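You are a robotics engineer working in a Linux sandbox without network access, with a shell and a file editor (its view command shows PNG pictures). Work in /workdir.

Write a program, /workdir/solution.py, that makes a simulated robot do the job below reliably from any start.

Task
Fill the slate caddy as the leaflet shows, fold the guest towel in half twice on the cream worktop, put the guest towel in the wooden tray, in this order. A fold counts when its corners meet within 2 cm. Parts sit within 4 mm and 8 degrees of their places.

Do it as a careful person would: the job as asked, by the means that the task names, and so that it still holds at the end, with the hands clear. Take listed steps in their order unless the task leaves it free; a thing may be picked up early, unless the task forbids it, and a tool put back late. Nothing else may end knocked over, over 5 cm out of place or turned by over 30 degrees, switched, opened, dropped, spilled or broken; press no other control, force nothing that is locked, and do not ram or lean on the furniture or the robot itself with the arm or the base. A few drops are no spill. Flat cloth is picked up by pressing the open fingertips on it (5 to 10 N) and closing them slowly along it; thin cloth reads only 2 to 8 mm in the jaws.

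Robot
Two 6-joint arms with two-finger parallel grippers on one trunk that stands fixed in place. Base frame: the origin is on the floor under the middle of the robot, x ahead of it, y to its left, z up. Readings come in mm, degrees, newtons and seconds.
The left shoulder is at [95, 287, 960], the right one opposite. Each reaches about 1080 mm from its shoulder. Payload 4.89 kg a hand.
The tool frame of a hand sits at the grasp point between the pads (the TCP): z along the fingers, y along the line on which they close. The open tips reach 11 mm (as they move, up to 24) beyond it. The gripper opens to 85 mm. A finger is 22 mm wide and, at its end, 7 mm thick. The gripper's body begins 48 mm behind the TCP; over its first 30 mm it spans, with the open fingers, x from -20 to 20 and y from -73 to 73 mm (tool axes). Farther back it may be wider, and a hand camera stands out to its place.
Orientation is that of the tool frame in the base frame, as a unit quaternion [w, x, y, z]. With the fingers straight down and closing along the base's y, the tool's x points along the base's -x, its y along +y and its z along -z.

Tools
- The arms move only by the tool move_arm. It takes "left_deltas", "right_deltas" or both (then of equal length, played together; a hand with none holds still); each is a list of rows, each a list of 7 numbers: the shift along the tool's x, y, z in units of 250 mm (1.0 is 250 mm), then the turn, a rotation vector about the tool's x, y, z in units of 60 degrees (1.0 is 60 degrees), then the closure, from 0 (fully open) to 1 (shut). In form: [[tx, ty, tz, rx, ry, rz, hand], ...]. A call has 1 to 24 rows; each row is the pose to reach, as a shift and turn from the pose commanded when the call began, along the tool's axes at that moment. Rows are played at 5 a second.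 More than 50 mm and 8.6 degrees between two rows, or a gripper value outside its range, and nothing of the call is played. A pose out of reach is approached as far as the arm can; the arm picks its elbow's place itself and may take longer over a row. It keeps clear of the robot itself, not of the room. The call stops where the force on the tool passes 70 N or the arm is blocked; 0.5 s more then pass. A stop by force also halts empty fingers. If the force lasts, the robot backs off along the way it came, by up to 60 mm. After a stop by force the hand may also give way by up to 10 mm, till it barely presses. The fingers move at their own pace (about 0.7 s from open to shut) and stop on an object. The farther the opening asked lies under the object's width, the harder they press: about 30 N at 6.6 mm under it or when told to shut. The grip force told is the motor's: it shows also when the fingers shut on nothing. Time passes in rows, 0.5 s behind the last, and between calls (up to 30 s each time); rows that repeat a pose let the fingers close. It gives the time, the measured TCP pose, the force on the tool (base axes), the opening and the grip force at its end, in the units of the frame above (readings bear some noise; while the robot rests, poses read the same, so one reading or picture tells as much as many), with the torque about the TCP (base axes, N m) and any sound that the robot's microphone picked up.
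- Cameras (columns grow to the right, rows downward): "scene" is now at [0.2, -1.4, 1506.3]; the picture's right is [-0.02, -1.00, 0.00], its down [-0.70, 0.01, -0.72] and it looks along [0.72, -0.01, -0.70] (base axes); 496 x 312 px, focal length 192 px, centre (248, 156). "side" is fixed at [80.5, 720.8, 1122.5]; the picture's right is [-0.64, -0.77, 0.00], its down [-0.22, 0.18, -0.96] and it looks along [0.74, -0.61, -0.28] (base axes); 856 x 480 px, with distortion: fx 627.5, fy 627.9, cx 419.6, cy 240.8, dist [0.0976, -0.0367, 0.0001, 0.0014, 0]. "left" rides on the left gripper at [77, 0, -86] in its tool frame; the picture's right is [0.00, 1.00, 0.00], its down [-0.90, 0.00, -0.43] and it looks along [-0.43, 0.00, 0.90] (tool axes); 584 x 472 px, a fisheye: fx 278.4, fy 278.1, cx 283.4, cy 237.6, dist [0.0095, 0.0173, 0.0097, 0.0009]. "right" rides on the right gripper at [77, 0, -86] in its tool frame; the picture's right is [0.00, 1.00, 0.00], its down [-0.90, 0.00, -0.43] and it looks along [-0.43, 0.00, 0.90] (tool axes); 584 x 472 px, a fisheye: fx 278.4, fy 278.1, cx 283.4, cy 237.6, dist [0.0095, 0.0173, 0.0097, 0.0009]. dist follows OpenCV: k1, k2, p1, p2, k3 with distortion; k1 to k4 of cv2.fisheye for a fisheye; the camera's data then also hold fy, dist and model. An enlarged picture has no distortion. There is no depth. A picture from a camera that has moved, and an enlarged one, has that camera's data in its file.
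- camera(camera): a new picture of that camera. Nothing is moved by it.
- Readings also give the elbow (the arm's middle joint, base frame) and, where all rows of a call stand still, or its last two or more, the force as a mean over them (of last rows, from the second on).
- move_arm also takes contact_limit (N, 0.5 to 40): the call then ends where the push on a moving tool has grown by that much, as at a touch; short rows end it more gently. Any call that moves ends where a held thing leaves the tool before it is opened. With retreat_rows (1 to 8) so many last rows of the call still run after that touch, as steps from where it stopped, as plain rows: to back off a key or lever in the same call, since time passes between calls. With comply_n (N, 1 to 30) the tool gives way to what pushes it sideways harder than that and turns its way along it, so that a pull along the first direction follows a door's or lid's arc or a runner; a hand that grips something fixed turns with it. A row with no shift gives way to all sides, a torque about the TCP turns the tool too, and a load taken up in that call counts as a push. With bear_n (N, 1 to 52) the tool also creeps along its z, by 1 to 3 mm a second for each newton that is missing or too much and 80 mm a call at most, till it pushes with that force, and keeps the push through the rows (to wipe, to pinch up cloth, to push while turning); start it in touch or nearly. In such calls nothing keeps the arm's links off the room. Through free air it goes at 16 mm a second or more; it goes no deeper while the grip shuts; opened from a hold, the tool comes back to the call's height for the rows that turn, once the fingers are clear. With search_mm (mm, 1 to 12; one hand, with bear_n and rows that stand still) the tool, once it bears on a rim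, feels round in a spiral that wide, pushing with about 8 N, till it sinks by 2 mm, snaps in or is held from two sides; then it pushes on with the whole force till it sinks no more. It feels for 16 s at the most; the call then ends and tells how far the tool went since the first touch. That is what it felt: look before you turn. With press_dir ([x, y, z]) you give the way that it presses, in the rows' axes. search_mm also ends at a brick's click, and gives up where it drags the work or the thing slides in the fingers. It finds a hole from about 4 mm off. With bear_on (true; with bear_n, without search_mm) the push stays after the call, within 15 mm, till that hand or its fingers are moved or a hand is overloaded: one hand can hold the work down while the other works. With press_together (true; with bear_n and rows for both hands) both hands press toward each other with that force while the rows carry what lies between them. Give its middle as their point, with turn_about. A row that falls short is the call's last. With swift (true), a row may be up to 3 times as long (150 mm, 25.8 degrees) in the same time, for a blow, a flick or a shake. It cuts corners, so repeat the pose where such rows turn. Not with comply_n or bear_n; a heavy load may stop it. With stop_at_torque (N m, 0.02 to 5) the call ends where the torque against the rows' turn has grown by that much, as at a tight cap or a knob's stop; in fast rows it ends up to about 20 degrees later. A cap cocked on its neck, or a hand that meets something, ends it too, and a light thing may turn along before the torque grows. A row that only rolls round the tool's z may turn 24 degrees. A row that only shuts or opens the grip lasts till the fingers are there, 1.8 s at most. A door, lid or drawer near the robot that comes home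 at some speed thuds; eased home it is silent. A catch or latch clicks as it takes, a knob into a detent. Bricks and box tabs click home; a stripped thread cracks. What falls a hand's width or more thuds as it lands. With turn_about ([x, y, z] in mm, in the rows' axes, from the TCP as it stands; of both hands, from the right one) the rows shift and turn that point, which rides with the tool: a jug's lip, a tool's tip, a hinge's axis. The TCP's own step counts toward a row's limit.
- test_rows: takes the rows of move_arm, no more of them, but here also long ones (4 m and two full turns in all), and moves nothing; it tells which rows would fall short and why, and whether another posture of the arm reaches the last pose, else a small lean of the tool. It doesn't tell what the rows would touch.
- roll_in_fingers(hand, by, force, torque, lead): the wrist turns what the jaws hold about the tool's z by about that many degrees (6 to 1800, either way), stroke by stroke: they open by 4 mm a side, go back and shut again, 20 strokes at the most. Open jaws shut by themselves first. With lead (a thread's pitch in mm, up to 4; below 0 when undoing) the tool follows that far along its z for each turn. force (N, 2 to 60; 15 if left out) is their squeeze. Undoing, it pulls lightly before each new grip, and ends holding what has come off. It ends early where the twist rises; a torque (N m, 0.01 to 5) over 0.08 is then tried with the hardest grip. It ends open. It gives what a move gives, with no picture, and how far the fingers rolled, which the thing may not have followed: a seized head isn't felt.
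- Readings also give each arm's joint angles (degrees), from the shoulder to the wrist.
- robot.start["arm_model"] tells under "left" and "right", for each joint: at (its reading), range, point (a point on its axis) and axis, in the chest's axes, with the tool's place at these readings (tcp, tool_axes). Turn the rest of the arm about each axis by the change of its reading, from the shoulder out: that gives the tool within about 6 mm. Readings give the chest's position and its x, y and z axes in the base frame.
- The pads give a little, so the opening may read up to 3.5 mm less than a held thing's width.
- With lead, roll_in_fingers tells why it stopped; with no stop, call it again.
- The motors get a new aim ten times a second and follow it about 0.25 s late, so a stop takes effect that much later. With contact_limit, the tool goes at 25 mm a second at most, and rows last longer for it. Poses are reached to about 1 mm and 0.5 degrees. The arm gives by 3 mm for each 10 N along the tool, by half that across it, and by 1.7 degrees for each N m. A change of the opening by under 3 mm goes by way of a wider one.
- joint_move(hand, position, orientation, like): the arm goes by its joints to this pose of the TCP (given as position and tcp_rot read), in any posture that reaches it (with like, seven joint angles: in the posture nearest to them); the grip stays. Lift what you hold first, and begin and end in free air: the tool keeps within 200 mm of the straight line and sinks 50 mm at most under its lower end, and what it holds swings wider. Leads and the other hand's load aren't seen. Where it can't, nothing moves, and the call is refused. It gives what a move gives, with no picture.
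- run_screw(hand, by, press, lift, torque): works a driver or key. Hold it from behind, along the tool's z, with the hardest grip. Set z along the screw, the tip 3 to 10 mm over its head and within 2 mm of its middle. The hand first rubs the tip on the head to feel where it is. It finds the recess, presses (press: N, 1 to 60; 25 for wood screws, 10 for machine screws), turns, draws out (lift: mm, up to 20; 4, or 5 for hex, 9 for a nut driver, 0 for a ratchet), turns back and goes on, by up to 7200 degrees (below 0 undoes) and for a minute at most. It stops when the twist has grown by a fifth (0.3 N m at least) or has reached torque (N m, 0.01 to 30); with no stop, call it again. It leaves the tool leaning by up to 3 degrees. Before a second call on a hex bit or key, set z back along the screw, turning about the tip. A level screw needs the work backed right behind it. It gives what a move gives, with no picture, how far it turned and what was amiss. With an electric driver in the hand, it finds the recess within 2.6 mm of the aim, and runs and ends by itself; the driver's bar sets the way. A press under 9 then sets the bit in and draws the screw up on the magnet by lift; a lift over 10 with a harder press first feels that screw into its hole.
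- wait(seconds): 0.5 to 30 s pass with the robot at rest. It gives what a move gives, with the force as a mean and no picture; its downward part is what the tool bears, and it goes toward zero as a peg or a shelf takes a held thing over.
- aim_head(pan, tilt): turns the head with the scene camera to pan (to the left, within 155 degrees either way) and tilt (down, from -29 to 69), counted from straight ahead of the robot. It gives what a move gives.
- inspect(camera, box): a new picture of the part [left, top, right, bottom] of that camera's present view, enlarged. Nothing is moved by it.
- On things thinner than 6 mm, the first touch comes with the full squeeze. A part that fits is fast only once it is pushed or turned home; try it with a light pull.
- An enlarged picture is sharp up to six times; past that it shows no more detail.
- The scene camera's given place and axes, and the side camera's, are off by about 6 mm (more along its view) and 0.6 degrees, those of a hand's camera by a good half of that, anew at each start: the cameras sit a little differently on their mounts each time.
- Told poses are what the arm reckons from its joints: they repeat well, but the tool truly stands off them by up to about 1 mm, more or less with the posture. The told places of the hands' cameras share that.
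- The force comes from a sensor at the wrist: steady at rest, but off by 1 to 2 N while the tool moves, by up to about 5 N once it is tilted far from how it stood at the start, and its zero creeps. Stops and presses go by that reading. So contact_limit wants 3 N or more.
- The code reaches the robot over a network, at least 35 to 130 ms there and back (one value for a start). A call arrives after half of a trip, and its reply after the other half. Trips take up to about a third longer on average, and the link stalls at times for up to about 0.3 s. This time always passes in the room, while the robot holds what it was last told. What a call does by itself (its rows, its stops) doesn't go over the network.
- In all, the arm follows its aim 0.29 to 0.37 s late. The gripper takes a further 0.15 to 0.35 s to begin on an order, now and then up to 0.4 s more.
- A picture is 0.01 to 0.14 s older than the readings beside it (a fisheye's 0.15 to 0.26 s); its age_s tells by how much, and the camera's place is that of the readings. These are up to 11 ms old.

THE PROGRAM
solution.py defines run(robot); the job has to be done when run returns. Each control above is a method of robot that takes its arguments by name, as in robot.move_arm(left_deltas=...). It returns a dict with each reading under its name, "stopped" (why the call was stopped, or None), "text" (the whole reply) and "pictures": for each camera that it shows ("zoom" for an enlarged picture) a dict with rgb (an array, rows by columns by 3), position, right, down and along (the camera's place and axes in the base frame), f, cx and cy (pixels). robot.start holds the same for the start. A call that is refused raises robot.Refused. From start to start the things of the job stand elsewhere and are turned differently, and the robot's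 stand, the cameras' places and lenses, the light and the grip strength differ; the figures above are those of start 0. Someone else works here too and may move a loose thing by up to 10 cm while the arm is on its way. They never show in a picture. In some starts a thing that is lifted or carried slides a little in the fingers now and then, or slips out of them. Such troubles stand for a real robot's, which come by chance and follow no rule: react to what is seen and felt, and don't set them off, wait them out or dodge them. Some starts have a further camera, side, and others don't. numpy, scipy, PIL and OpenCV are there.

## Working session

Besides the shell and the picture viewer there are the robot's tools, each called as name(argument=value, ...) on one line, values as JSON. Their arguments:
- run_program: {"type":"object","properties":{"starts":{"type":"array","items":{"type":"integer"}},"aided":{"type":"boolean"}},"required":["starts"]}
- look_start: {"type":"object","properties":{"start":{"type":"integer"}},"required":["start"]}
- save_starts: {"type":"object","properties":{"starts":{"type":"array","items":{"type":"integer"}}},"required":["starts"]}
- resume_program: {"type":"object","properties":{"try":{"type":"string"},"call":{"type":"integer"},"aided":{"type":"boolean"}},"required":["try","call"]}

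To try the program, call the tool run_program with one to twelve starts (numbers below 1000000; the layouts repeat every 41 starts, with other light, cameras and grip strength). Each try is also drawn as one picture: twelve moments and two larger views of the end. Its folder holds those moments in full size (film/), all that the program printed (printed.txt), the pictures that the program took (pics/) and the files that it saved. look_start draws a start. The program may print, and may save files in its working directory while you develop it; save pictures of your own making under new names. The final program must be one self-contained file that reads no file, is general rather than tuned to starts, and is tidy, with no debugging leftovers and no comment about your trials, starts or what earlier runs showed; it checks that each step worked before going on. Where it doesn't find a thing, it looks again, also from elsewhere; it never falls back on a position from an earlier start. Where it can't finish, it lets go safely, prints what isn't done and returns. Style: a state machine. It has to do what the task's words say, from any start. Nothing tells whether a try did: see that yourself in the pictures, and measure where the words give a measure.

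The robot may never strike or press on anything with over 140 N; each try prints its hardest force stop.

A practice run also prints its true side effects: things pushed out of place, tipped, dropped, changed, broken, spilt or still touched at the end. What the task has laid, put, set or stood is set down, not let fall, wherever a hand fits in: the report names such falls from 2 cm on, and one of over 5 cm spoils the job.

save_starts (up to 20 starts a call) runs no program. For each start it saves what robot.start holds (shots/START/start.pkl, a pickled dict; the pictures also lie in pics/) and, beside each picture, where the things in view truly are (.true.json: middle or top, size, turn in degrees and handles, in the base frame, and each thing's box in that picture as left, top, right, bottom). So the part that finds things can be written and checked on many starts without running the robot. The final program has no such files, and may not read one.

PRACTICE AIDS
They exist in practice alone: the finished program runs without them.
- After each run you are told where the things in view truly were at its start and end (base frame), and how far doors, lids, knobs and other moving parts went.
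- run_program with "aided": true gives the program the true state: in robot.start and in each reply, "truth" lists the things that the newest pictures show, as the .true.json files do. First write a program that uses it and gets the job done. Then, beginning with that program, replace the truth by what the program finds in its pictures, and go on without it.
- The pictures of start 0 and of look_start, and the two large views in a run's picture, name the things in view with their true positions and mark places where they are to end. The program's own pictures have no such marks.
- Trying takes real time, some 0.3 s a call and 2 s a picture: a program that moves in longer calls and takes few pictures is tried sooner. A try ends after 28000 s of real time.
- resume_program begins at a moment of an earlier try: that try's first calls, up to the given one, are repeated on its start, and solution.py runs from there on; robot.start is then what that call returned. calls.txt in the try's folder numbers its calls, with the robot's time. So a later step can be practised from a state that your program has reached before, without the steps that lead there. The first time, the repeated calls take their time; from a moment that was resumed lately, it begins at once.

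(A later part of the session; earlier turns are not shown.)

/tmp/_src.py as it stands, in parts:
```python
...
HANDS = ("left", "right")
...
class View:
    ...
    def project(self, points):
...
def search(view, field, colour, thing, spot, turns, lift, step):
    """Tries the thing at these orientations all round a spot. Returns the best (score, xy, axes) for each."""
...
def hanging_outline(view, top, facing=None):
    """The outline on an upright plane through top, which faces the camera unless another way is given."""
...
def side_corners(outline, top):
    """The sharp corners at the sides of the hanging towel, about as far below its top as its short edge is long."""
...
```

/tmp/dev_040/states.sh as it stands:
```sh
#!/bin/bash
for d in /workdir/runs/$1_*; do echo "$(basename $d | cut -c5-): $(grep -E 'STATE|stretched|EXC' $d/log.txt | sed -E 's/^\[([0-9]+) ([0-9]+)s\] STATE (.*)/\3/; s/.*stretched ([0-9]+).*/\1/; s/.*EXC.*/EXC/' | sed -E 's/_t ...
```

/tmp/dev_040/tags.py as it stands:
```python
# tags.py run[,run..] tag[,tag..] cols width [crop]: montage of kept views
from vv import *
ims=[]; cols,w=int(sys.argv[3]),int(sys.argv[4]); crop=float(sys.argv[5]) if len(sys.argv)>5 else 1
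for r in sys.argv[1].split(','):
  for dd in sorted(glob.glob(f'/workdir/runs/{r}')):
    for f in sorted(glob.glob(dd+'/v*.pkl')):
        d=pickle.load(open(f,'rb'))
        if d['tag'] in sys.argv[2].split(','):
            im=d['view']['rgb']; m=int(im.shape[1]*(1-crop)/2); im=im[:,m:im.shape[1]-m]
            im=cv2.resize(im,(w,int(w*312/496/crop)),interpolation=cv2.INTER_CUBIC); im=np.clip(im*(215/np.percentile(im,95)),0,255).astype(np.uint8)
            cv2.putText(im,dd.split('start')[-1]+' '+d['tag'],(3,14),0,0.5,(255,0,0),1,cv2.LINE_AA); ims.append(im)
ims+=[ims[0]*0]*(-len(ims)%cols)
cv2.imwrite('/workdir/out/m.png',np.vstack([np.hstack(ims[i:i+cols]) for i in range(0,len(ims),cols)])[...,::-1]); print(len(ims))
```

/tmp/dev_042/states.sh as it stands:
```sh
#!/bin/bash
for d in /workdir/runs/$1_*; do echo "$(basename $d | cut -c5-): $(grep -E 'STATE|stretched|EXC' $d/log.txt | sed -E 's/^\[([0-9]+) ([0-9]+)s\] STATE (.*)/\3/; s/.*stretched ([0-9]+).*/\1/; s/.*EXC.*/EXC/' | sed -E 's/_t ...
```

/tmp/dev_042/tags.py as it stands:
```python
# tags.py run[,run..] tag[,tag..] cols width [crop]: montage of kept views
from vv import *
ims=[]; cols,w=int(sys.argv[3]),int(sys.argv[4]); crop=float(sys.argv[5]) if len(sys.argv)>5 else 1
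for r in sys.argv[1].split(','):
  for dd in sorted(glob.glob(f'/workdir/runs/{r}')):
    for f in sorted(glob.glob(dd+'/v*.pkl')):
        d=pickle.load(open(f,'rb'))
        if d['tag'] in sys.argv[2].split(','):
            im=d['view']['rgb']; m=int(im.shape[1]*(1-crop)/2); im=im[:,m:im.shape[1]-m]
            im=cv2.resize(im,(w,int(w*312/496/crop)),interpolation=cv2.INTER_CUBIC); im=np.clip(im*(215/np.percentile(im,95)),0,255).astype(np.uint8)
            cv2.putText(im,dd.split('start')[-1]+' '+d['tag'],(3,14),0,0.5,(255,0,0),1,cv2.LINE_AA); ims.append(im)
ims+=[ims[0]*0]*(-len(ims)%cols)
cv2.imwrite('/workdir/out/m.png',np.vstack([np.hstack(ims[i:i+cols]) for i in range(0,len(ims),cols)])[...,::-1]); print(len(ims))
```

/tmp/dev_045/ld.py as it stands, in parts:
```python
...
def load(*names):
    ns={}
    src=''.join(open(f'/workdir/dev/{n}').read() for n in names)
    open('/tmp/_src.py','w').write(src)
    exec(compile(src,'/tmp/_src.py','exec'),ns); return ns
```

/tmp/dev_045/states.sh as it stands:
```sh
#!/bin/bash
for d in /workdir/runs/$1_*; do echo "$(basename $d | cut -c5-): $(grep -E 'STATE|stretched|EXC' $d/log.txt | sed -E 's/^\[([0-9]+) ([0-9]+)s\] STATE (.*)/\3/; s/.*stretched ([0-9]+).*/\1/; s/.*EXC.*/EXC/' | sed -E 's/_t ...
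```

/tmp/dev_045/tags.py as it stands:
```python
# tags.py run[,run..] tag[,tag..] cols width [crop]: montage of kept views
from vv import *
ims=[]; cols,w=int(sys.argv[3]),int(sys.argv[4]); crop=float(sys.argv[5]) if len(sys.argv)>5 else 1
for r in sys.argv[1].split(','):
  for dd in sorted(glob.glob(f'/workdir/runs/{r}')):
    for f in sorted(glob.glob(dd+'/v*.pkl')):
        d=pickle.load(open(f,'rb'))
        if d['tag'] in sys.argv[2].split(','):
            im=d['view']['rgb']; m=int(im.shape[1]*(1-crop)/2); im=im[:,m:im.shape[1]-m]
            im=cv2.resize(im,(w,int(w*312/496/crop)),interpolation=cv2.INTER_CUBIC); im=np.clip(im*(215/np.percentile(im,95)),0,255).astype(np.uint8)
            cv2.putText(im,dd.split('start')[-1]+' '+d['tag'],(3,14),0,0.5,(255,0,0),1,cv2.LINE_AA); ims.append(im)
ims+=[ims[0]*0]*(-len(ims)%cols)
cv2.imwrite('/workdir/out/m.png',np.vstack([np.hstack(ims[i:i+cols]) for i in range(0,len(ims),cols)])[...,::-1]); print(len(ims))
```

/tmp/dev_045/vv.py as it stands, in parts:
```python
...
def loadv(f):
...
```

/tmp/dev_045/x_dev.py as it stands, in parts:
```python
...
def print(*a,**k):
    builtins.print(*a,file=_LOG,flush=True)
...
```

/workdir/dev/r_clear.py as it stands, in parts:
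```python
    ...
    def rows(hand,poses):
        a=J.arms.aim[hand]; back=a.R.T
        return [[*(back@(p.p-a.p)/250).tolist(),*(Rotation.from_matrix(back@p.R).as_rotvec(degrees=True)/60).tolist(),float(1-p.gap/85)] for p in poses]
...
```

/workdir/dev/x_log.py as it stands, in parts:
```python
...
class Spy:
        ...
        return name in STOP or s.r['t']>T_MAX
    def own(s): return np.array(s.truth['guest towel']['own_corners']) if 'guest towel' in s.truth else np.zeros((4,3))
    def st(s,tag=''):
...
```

View /workdir/out/m.png

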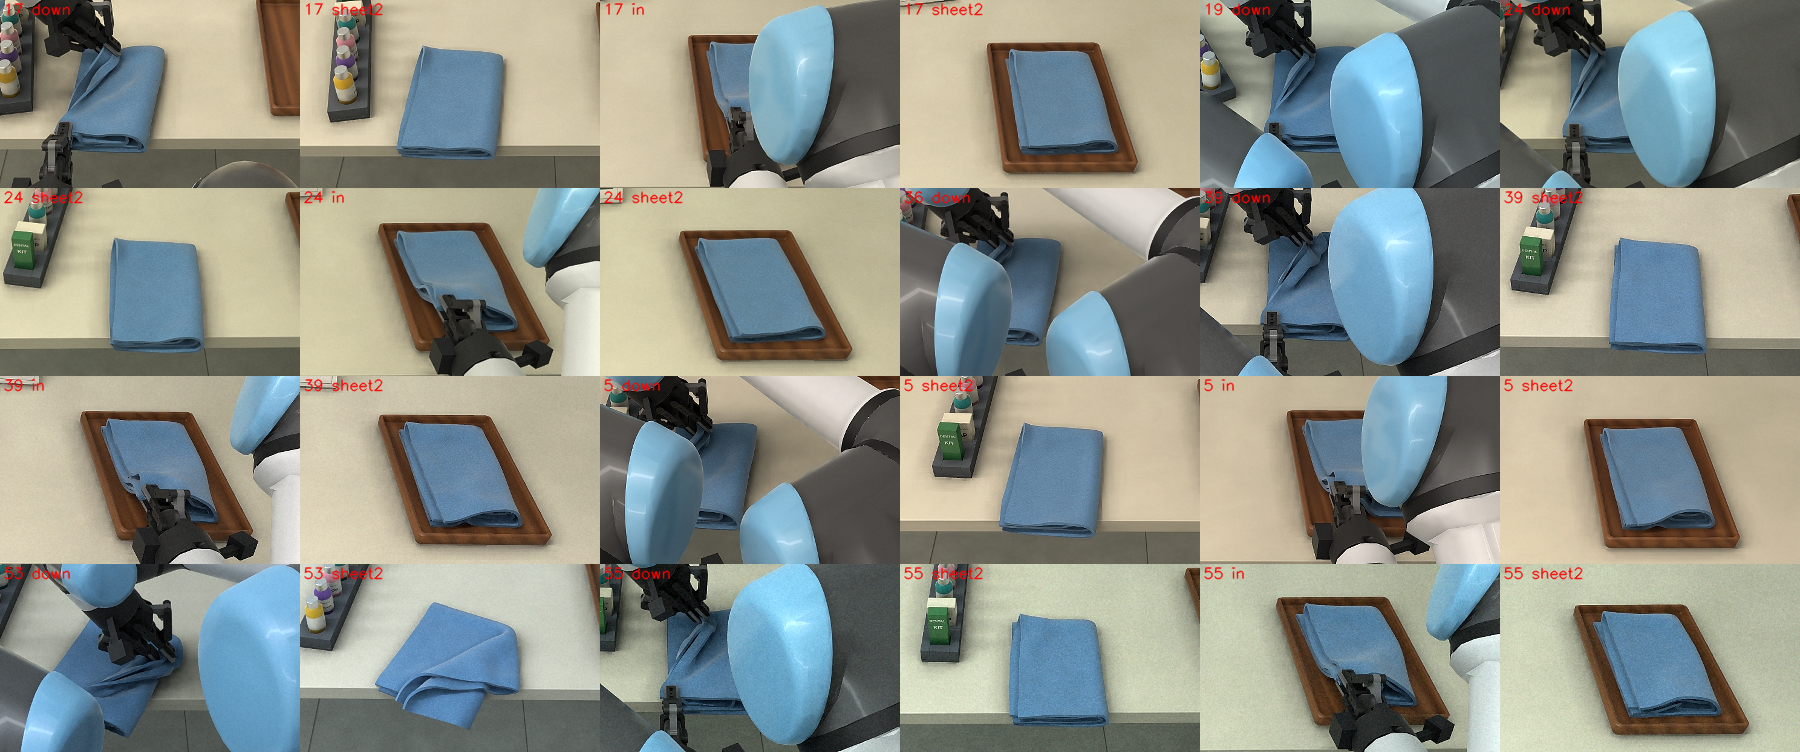

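```bash
cd /workdir; sed -i 's/s\/raise\/\//s\/raise\/\/; s\/(choose|carry|insert|release)_part\/\/; s\/pick_part\/P\//' dev/states.sh; dev/states.sh 045 | grep -E "start(44|53|41)" | cut -c1-900; cat dev/seek.sh; dev/seek.sh runs/045_start{44,53,41}/log.txt | cut -c1-260
```

```text
start41:  P P P P P P check_caddy examine pick seek drop examine pick seek take seek take drop EXC recover put_down drop EXC recover put_down drop EXC recover put_down drop EXC recover put_down drop EXC recover put_down drop EXC recover put_down drop EXC recover put_down drop EXC recover put_down drop EXC recover put_down drop EXC recover put_down drop EXC recover put_down drop EXC recover put_down drop EXC recover 
start44:  P P P P P recover_part take_stock inspect_part P set_part_down take_stock P set_part_down take_stock P P recover_part take_stock inspect_part P check_caddy examine pick seek drop examine pick seek drop examine pick seek drop examine pick seek drop examine pick seek take untwist 254 227 203 examine pick seek take untwist 249 244 215 236 examine slide_hem slide_hem 
start53:  P P P P P P check_caddy examine pick seek take untwist 251 examine slide_hem clamp_hem st 257 lay F1 chk slide chk F2 chk fold_anew pull_out drop examine pick seek drop examine pick seek drop examine pick seek drop examine pick seek drop examine pick seek drop examine pick seek drop examine pick seek drop 
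#!/bin/bash
# seek.sh logfile...: compact trace of the spreading
for f in "$@"; do echo "== $f"; awk '/STATE lay_towel/{exit} {print}' $f | grep -E "\] tip |TAKE|stretched|STOP|look yaw|  flap|SHORT|STATE (drop|recover|pull)|widths" | sed -E 's/ +/ /g; s/look yaw//; s/holds //; s/^\[[0-9]+ /[/' | awk '{k=$2; if (k ~ /^-?[0-9]+\/[0-9]+$/) { b=($0~/B\(/?"*":"") ($0~/x\(/?"x":""); if (k==last) {printf "%s", (b==""?".":b); next}; last=k; printf " |%s %s %s %s%s", k,(h!=$3?$3:""),$5,$6,b; h=$3; next}; if (k=="flap") {printf " {%s dir%.0f db%.0f d%.0f}", $1,$(NF-6),$(NF-8),$(NF-10); last=""; next}; print ""; print substr($0,1,110); last=""; h=""}' | grep -v '^$'; done
== runs/045_start44/log.txt
[164s] STATE recover_part
[166s] STOP stopped in row 1 (left hand): the held thing left the tool; the commanded pose is now the measured
[283s] STATE recover_part
[285s] STOP stopped in row 1 (left hand): the held thing left the tool; the commanded pose is now the measured
[341s] tip [771.2 -29.0 750.0] 85.2 [[776.6 -28.1 750.0] 91.3] nearest true 61.2
 |-73/10 c0@50 r62 az52**** {[364s] dir-50 db1 d133} |-73/42  r61 az52 |-73/74  r61 az52 |-73/105  r61 az52xx. |-8/105 c0@46 r52 az131 |-8/74 c0@47 r53 az130 |-8/42  r53 az130 |-8/10  r53 az130 |57/10 c0@50 r45 az-154 |57/42  r46 az-155 |57/74  r46 az-155 |57/
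[410s] STATE drop_towel
[449s] tip [698.7 -247.8 750.0] 102.3 [[702.8 -252.9 750.0] 105.6] nearest true 2.88
 |30/10 c2@114 r46 az-156**. |30/42 c2@115 r46 az-156**** {[477s] dir69 db1 d148} |30/74 c2@114 r46 az-156*. |30/105  r45 az-156**** {[488s] dir9 db3 d150} |94/105 c2@121 r37 az-94 |94/74  r36 az-94 |94/42  r37 az-94**. |94/10  r37 az-94**** {[509s] dir97 db1 
[532s] STATE drop_towel
[569s] tip [676.2 -176.8 750.0] 98.3 [[680.5 -179.1 750.0] 111.7] nearest true 3.29
 |30/10 c0@32 r79 az120**** {[591s] dir-44 db2 d194} |30/42  r80 az120xx. |30/74  r80 az119 |30/105  r80 az120**** {[607s] dir-51 db1 d195} |95/105 c0@34 r81 az-176**** {[616s] dir-18 db2 d194} |95/74  r81 az-176**** {[623s] dir16 db0 d196} |95/42  r81 az-176*
[656s] STATE drop_towel
[692s] tip [636.6 -204.4 750.0] 98.0 [[640.3 -210.0 750.0] 96.2] nearest true 2.09
 |20/10 c2@18 r49 az-51 |20/42  r49 az-51**. |20/74  r49 az-54 |20/105  r49 az-53 |85/105  r51 az9 |85/74  r52 az10 |85/42  r51 az9 |85/10  r51 az9 |150/10 c2@17 r60 az78 |150/42  r61 az79 |150/74  r60 az79 |150/105  r60 az79
[759s] STATE drop_towel
[796s] tip [760.9 -7.97 750.0] 69.9 [[763.4 -7.10 750.0] 56.5] nearest true 2.38
 |-47/10 c2@24 r38 az178 |-47/42  r38 az178 |-47/74  r39 az178***x*x {[823s] dir-39 db69 d254} {[823s] dir33 db0 d228} |-104/105  r42 az130 |-104/74  r42 az129 |-104/42  r42 az129 |-104/10  r42 az130**. |-40/10 c2@23 r40 az-176 |-40/42  r41 az-169 |-40/74 c2@2
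[912s] TAKE way -35.0 w 3.10 corner in tool c1[12 0 5]
[924s] stretched 254 l [656, -52, 1190] F[0.0, -1.8, 0.1] w3.1 r [656, -304, 1190] F[-0.5, 2.9, -1.0] w4.3
[927s] widths 90.0 [222.1 234.1 242.4 243.3 247.8 252.6 249.9]
[936s] stretched 227 l [656, -51, 1190] F[-0.2, -1.6, -0.1] w3.1 r [656, -277, 1190] F[0.3, 1.5, 0.1] w4.8
[937s] widths 180.0 [232.7 215.4 212.5 206.0 203.9 202.6 206.4]
[951s] stretched 203 l [656, -52, 1190] F[0.5, -3.0, 0.1] w3.1 r [656, -253, 1190] F[0.3, 3.2, -1.2] w4.3
[952s] widths -90.0 [245.5 249.1 256.3 256.9 259.6 266.1 272.7]
[981s] tip [617.8 -81.9 750.0] 96.5 [[621.1 -81.2 750.0] 95.1] nearest true 0.89
 |-43/10 c0@13 r22 az86 |-43/42  r26 az85 |-43/74  r26 az83 |-43/105  r25 az85 |22/105 c0@15 r44 az132**** {[1017s] dir-56 db1 d256}
[1024s] TAKE way -55.0 w 2.90 corner in tool c3[9 0 12]
[1032s] stretched 249 l [656, -51, 1190] F[-0.1, -2.1, -0.4] w2.4 r [656, -299, 1190] F[0.6, 2.3, -1.1] w4.3
[1034s] widths 90.0 [210.4 190.3 186.2 185.6 192.9 192.0 100.9]
[1043s] stretched 244 l [656, -52, 1190] F[0.2, -3.0, 0.0] w2.4 r [656, -294, 1191] F[1.0, 3.8, -0.7] w4.3
[1045s] widths 180.0 [234.8 162.8 142.9 115.7 107.7 111.8 39.0]
[1059s] stretched 215 l [656, -52, 1190] F[-0.2, -1.7, -0.1] w2.4 r [656, -265, 1191] F[0.3, 2.3, -0.7] w4.3
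[1061s] widths -90.0 [232.7 226.5 217.2 209.3 199.7 188.4 169.7]
[1070s] stretched 236 l [656, -51, 1190] F[0.0, -2.0, -0.2] w2.4 r [656, -286, 1190] F[0.6, 2.6, -1.4] w4.3
[1072s] widths -180.0 [256.3 261.7 265.0 260.5 262.4 267.7 274.1]
== runs/045_start53/log.txt
[199s] tip [744.9 -179.7 750.0] 63.5 [[740.3 -178.5 750.0] 85.0] nearest true 2.49
 |27/10 c2@11 r36 az142 |27/42  r34 az151 |27/74  r36 az144**** {[232s] dir-24 db0 d226}
[238s] TAKE way -25.0 w 2.90 corner in tool c1[11 -1 2]
[247s] stretched 251 l [706, 48, 1191] F[0.1, -0.5, 0.0] w2.9 r [705, -201, 1190] F[0.0, -0.5, -0.8] w2.9
[249s] widths 90.0 [242.2 247.7 250.5 253.5 259.7 263.9 268.3]
[312s] stretched 257 l [706, 70, 1191] F[0.5, -2.2, -0.9] w2.9 r [705, -185, 1190] F[0.0, 1.7, -0.6] w2.9
[314s] widths 90.0 [278.8 275.3 274.3 274.4 274.6 274.3 272.3]
== runs/045_start41/log.txt
[63s] tip in [1 1] False [0.40 0.50 0.10] e[-2.33 -0.20 0.00] y-0.7
[95s] tip in [-1 1] False [0.90 0.70 -0.40] e[2.36 -0.69 0.00] y-0.6
[212s] tip [803.0 50.0 750.0] 89.6 [[806.9 49.7 750.0] 102.6] nearest true 60.6
 |101/10 c0@51 r32 az54**** {[240s] dir-106 db0 d135} |101/42  r33 az53***x* {[247s] dir-103 db0 d135} |101/74  r33 az53 |101/105  r33 az53 |166/105 c0@55 r48 az114 |166/74  r48 az114 |166/42  r48 az114 |166/10  r48 az115 |16/10 c0@76 r38 az-21 |16/42  r39 az-
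[294s] STATE drop_towel
[334s] tip [790.4 -193.4 750.0] 62.3 [[786.4 -191.1 750.0] 65.1] nearest true 7.68
 |63/10 c2@19 r30 az-79 |63/42 c2@18 r32 az-74 |63/74  r31 az-78 |63/105  r30 az-79xxxx {[365s] dir142 db2 d255} |-103/105 c2@15 r19 az-171xxxx {[376s] dir-80 db2 d255}
[382s] TAKE way -80.0 w 0.00 corner in tool c1[4 67 29]
 |46/10 c2@15 r16 az135 |46/42 c2@14 r14 az135xxxx {[400s] dir-2 db2 d243}
[406s] TAKE way -0.00 w 0.00 corner in tool c1[7 47 20]
[408s] STATE drop_towel
[410s] SHORT t: 410.1
[410s] STATE recover
[410s] STATE drop_towel
[412s] SHORT t: 412.0
[412s] STATE recover
[412s] STATE drop_towel
[414s] SHORT t: 413.8
[414s] STATE recover
[414s] STATE drop_towel
[416s] SHORT t: 415.7
[416s] STATE recover
[416s] STATE drop_towel
[418s] SHORT t: 417.6
[418s] STATE recover
[418s] STATE drop_towel
[420s] SHORT t: 419.5
[420s] STATE recover
[420s] STATE drop_towel
[421s] SHORT t: 421.3
[421s] STATE recover
[421s] STATE drop_towel
[423s] SHORT t: 423.2
[423s] STATE recover
[423s] STATE drop_towel
[425s] SHORT t: 425.1
[425s] STATE recover
[425s] STATE drop_towel
[427s] SHORT t: 426.9
[427s] STATE recover
[427s] STATE drop_towel
[429s] SHORT t: 428.8
[429s] STATE recover
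[429s] STATE drop_towel
[431s] SHORT t: 430.7
[431s] STATE recover
[431s] STATE drop_towel
[432s] SHORT t: 432.5
[432s] STATE recover
[434s] SHORT t: 434.4
```

```bash
cd /workdir; sed -n '/STATE fold_anew/,$p' runs/045_start53/log.txt > /tmp/l53.txt; dev/seek.sh /tmp/l53.txt | cut -c1-420; dev/py dev/tags.py '045_start53,045_start44' heap,drop 7 257
```

```text
== /tmp/l53.txt
[401s] STATE pull_towel_out
[416s] STATE drop_towel
[449s] tip [703.7 -192.6 750.0] 121.2 [[705.1 -192.7 750.0] 107.5] nearest true 75.6
 |51/10 c1@63 r113 az70**** {[476s] dir-109 db4 d165} |51/42  r113 az70 |51/74  r113 az70 |51/105  r113 az70 |116/105 c1@62 r112 az135 |116/74  r112 az135xx. |116/42  r112 az135 |116/10  r112 az135 |-34/10 c1@68 r123 az24x*. |-34/42  r123 az24 |-34/74  r123 az24 |-34/105  r123 az24
[523s] STATE drop_towel
[561s] tip [777.3 -187.9 750.0] 111.9 [[781.4 -191.3 750.0] 114.4] nearest true 109.5
 |46/10 c3@72 r94 az114 |46/42 c3@73 r94 az114 |46/74  r94 az114 |46/105 c3@72 r95 az114 |111/105  r85 az-177 |111/74 c3@71 r85 az-177 |111/42  r86 az-177 |111/10  r86 az-177 |176/10  r83 az-109 |176/42 c3@72 r83 az-110 |176/74  r83 az-110 |176/105 c3@71 r84 az-110
[625s] STATE drop_towel
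[664s] tip [725.2 -178.8 750.0] 102.6 [[728.6 -182.2 750.0] 94.1] nearest true 105.2
 |48/10 c1@81 r97 az121 |48/42  r96 az121 |48/74  r96 az121 |48/105  r96 az121 |113/105 c1@82 r83 az-177 |113/74  r82 az-177 |113/42  r83 az-177 |113/10  r83 az-177 |178/10 c1@85 r90 az-125 |178/42  r90 az-126 |178/74  r90 az-126 |178/105  r90 az-126
[723s] STATE drop_towel
[761s] tip [729.3 -183.6 750.0] 103.8 [[732.4 -187.8 750.0] 96.5] nearest true 138.7
 |39/10 c0@101 r12 az104 |39/42 c0@102 r12 az104 |39/74  r12 az104 |39/105  r11 az105 |104/105 c0@107 r7 az-148 |104/74  r8 az-142 |104/42  r7 az-148 |104/10 c0@106 r8 az-142 |169/10  r10 az-140 |169/42  r10 az-140 |169/74  r10 az-140 |169/105  r10 az-140
[821s] STATE drop_towel
[859s] tip [733.9 -176.0 750.0] 105.2 [[734.3 -177.9 750.0] 95.9] nearest true 124.8
 |45/10 c1@101 r90 az120 |45/42 c1@100 r90 az119 |45/74  r90 az119 |45/105 c1@101 r90 az120 |110/105  r48 az-145 |110/74 c1@102 r48 az-145 |110/42 c1@101 r49 az-145 |110/10  r49 az-144 |175/10 c2@109 r39 az-109 |175/42  r39 az-109 |175/74  r39 az-109 |175/105  r39 az-107
[918s] STATE drop_towel
[957s] tip [726.9 -185.5 750.0] 100.5 [[730.0 -189.1 750.0] 98.9] nearest true 130.7
 |41/10 c0@104 r20 az79 |41/42 c0@105 r20 az76 |41/74 c0@104 r19 az75 |41/105 c0@105 r19 az75 |106/105 c0@102 r4 az-159 |106/74  r4 az-146 |106/42  r4 az-146 |106/10 c0@101 r4 az-146 |170/10 c0@102 r8 az-109 |170/42  r8 az-109 |170/74 c0@103 r8 az-109 |170/105 c0@102 r8 az-109
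[1017s] STATE drop_towel
[1055s] tip [752.8 -195.4 750.0] 108.3 [[748.2 -194.3 750.0] 100.9] nearest true 121.7
 |57/10 c2@106 r50 az121 |57/42  r51 az120 |57/74  r50 az120 |57/105  r50 az120 |121/105 c2@107 r50 az-176 |121/74 c2@106 r50 az-176 |121/42 c2@107 r50 az-176 |121/10 c2@106 r50 az-175 |-28/10 c2@101 r54 az44 |-28/42  r54 az44 |-28/74  r54 az44 |-28/105 c2@102 r54 az44
[1114s] STATE drop_towel
28
```

View /workdir/out/m.png

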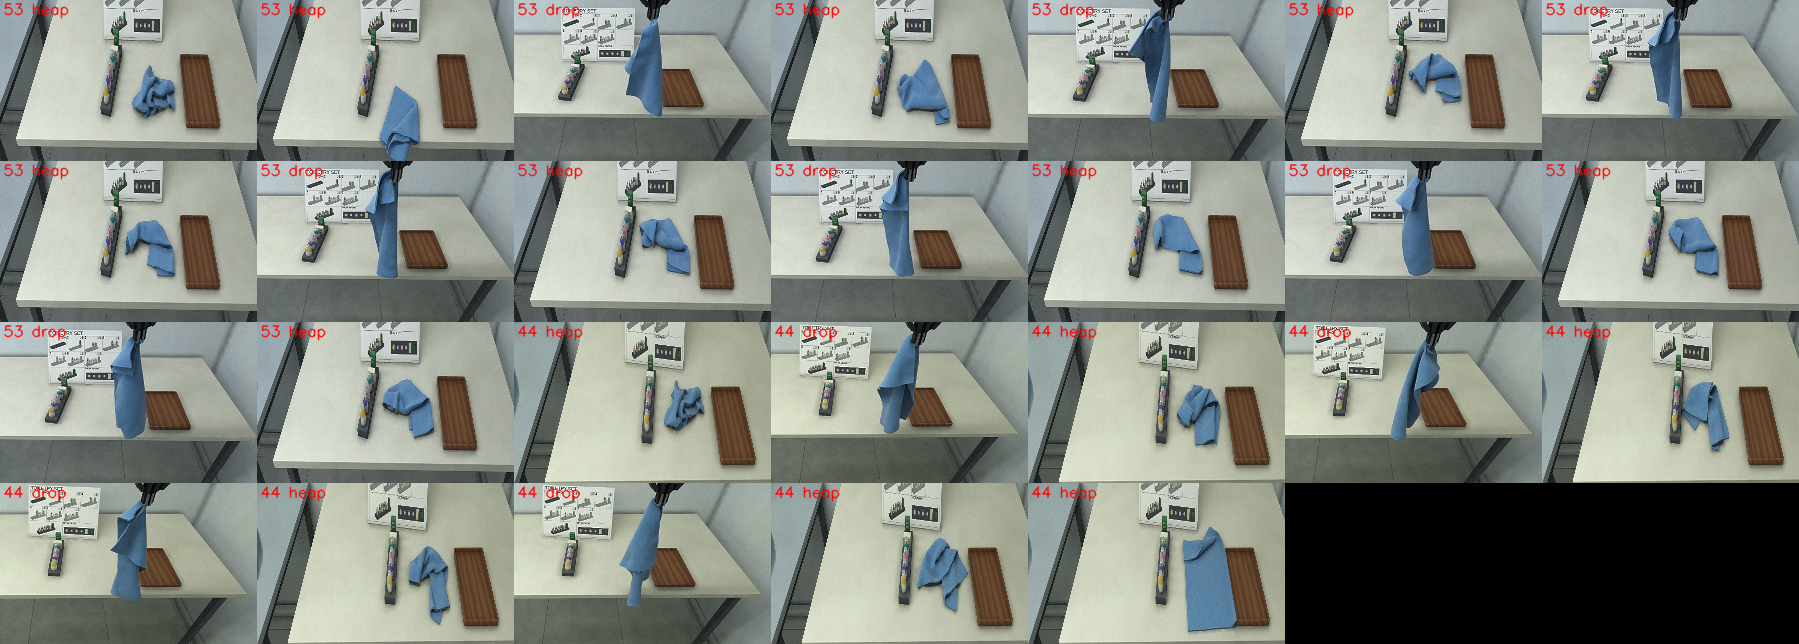

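```bash
cd /workdir; cat > /tmp/ps.py <<'E'
import re,glob,sys
for f in sorted(sum((glob.glob(f'/workdir/runs/{r}_*/log.txt') for r in sys.argv[1:]),[])):
    cur=None; rows=[]
    for l in open(f):
        if 'STATE pick_towel' in l or 'STATE pull_towel' in l: cur=dict(k='pull' if 'pull' in l else 'pick',take=[]); rows.append(cur)
        if 'STATE lay_towel' in l: cur=None
        if cur is None: continue
        if '] tip [' in l and 'nearest true' in l: cur['near']=round(float(l.split()[-1]))
        if '] pinch' in l and 'w' not in cur: cur['w']=min(map(float,re.findall(r' w([\d.]+)',l)))
        m=re.search(r'holds c\d@(\d+) B r(\d+)',l)
        if m and 'hold' not in cur: cur['hold']=(int(m[1]),int(m[2]))
        if 'TAKE' in l: cur['take'].append(float(l.split(' w ')[1].split()[0]))
        if 'drop length' in l: cur['len']=l.split('length')[1].strip()
        if 'widths' in l: cur['tw']=cur.get('tw',0)+1
        if 'STATE slide_hem' in l: cur['ok']=1
    for c in rows: print(f.split('/')[-2].replace('_start',':'),c['k'],'near',c.get('near'),'w',c.get('w'),'hold/r',c.get('hold'),'take',c['take'],'len',c.get('len',''),'OK' if c.get('ok') else '')
E
python3 /tmp/ps.py 039 040 045
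```

```text
040:19 pick near 0 w 4.4 hold/r (18, 63) take [2.7] len  OK
040:24 pick near 1 w 4.4 hold/r (17, 62) take [3.3] len  OK
040:27 pick near 2 w 3.6 hold/r (16, 40) take [2.8] len  OK
040:29 pick near 2 w 4.7 hold/r (17, 7) take [] len 438.8 true 489.5 
040:29 pick near 2 w 4.3 hold/r (18, 50) take [2.5] len  OK
040:30 pick near 2 w 4.0 hold/r (15, 87) take [2.9] len  OK
040:30 pull near None w 4.4 hold/r None take [] len 342.7 true 356.4 
040:30 pick near 2 w 5.2 hold/r (22, 29) take [3.2] len  OK
040:32 pick near 1 w 3.1 hold/r (17, 88) take [2.7] len  OK
040:38 pick near 1 w 4.3 hold/r (17, 49) take [2.9] len  OK
040:39 pick near 1 w 4.0 hold/r (16, 82) take [2.9] len  OK
040:7 pick near 3 w 4.0 hold/r (17, 68) take [2.8] len  OK
045:17 pick near 1 w 4.0 hold/r (11, 51) take [2.8] len  OK
045:19 pick near 1 w 4.8 hold/r (18, 13) take [] len 423.9 true 483.3 
045:19 pick near 1 w 4.4 hold/r (15, 29) take [2.7] len  OK
045:24 pick near 1 w 5.2 hold/r (17, 13) take [] len 448.0 true 490.5 
045:24 pick near 1 w 4.1 hold/r (16, 99) take [3.3] len  OK
045:36 pick near 2 w 4.0 hold/r (15, 75) take [2.7] len  OK
045:39 pick near 1 w 4.4 hold/r (17, 65) take [3.2] len  OK
045:41 pick near 61 w 7.9 hold/r (51, 32) take [] len 490.0 true 444.7 
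045:41 pick near 8 w 3.6 hold/r (19, 30) take [0.0, 0.0] len  
045:44 pick near 61 w 6.5 hold/r (50, 62) take [] len 427.2 true 433.3 
045:44 pick near 3 w 7.9 hold/r (114, 46) take [] len 479.1 true 444.9 
045:44 pick near 3 w 4.8 hold/r (32, 79) take [] len 444.7 true 467.6 
045:44 pick near 2 w 7.7 hold/r (18, 49) take [] len 490.0 true 488.4 
045:44 pick near 2 w 4.8 hold/r (24, 38) take [3.1] len  
045:44 pick near 1 w 4.3 hold/r (13, 22) take [2.9] len  OK
045:49 pick near 3 w 4.4 hold/r (17, 33) take [2.4] len  OK
045:5 pick near 2 w 4.4 hold/r (14, 35) take [3.7] len  OK
045:51 pick near 3 w 4.0 hold/r (13, 79) take [2.9] len  OK
045:53 pick near 2 w 4.8 hold/r (11, 36) take [2.9] len  OK
045:53 pull near None w 2.4 hold/r None take [] len 424.4 true 388.3 
045:53 pick near 76 w 8.4 hold/r (63, 113) take [] len 478.0 true 430.5 
045:53 pick near 110 w 7.9 hold/r (72, 94) take [] len 451.2 true 436.4 
045:53 pick near 105 w 4.3 hold/r (81, 97) take [] len 440.5 true 443.2 
045:53 pick near 139 w 5.2 hold/r (101, 12) take [] len 433.8 true 428.2 
045:53 pick near 125 w 7.6 hold/r (101, 90) take [] len 428.9 true 419.4 
045:53 pick near 131 w 7.6 hold/r (104, 20) take [] len 446.2 true 430.9 
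045:53 pick near 122 w 7.2 hold/r (106, 50) take [] len  
045:55 pick near 2 w 5.6 hold/r (12, 75) take [2.9] len  OK
```

```bash
cd /workdir; cat > /tmp/hv.py <<'E'
from vv import *
# hv.py run first step : hang views with outline corners
ims=[]; w=225
fs=[f for f in sorted(glob.glob(f'/workdir/runs/{sys.argv[1]}/v*.pkl')) if pickle.load(open(f,'rb'))['tag']=='hang']
for f in fs[int(sys.argv[2])::int(sys.argv[3])][:24]:
    v,things,d=loadv(f); im=np.ascontiguousarray(v.rgb.copy())
    hold=max(HANDS,key=lambda h:d['aim'][h]['p'][2]); top=d['aim'][hold]['p']
    for c in np.array(d['truth']['guest towel']['own_corners']): cv2.circle(im,tuple(v.project(c[None])[0].round().astype(int).tolist()),7,(255,255,0),2)
    for c in side_corners(hanging_outline(v,top),top): cv2.circle(im,tuple(v.project(c.p[None])[0].round().astype(int).tolist()),12,(255,0,0),2)
    im=cv2.resize(im[:,110:460],(w,int(w*472/350))); cv2.putText(im,f[-8:-4],(3,14),0,0.5,(255,0,0),1); ims.append(im)
ims+=[ims[0]*0]*(-len(ims)%8)
cv2.imwrite('/workdir/out/m.png',np.vstack([np.hstack(ims[i:i+8]) for i in range(0,len(ims),8)])[...,::-1]); print(len(fs))
E
dev/py /tmp/hv.py 045_start53 8 3
```

```text
97
```

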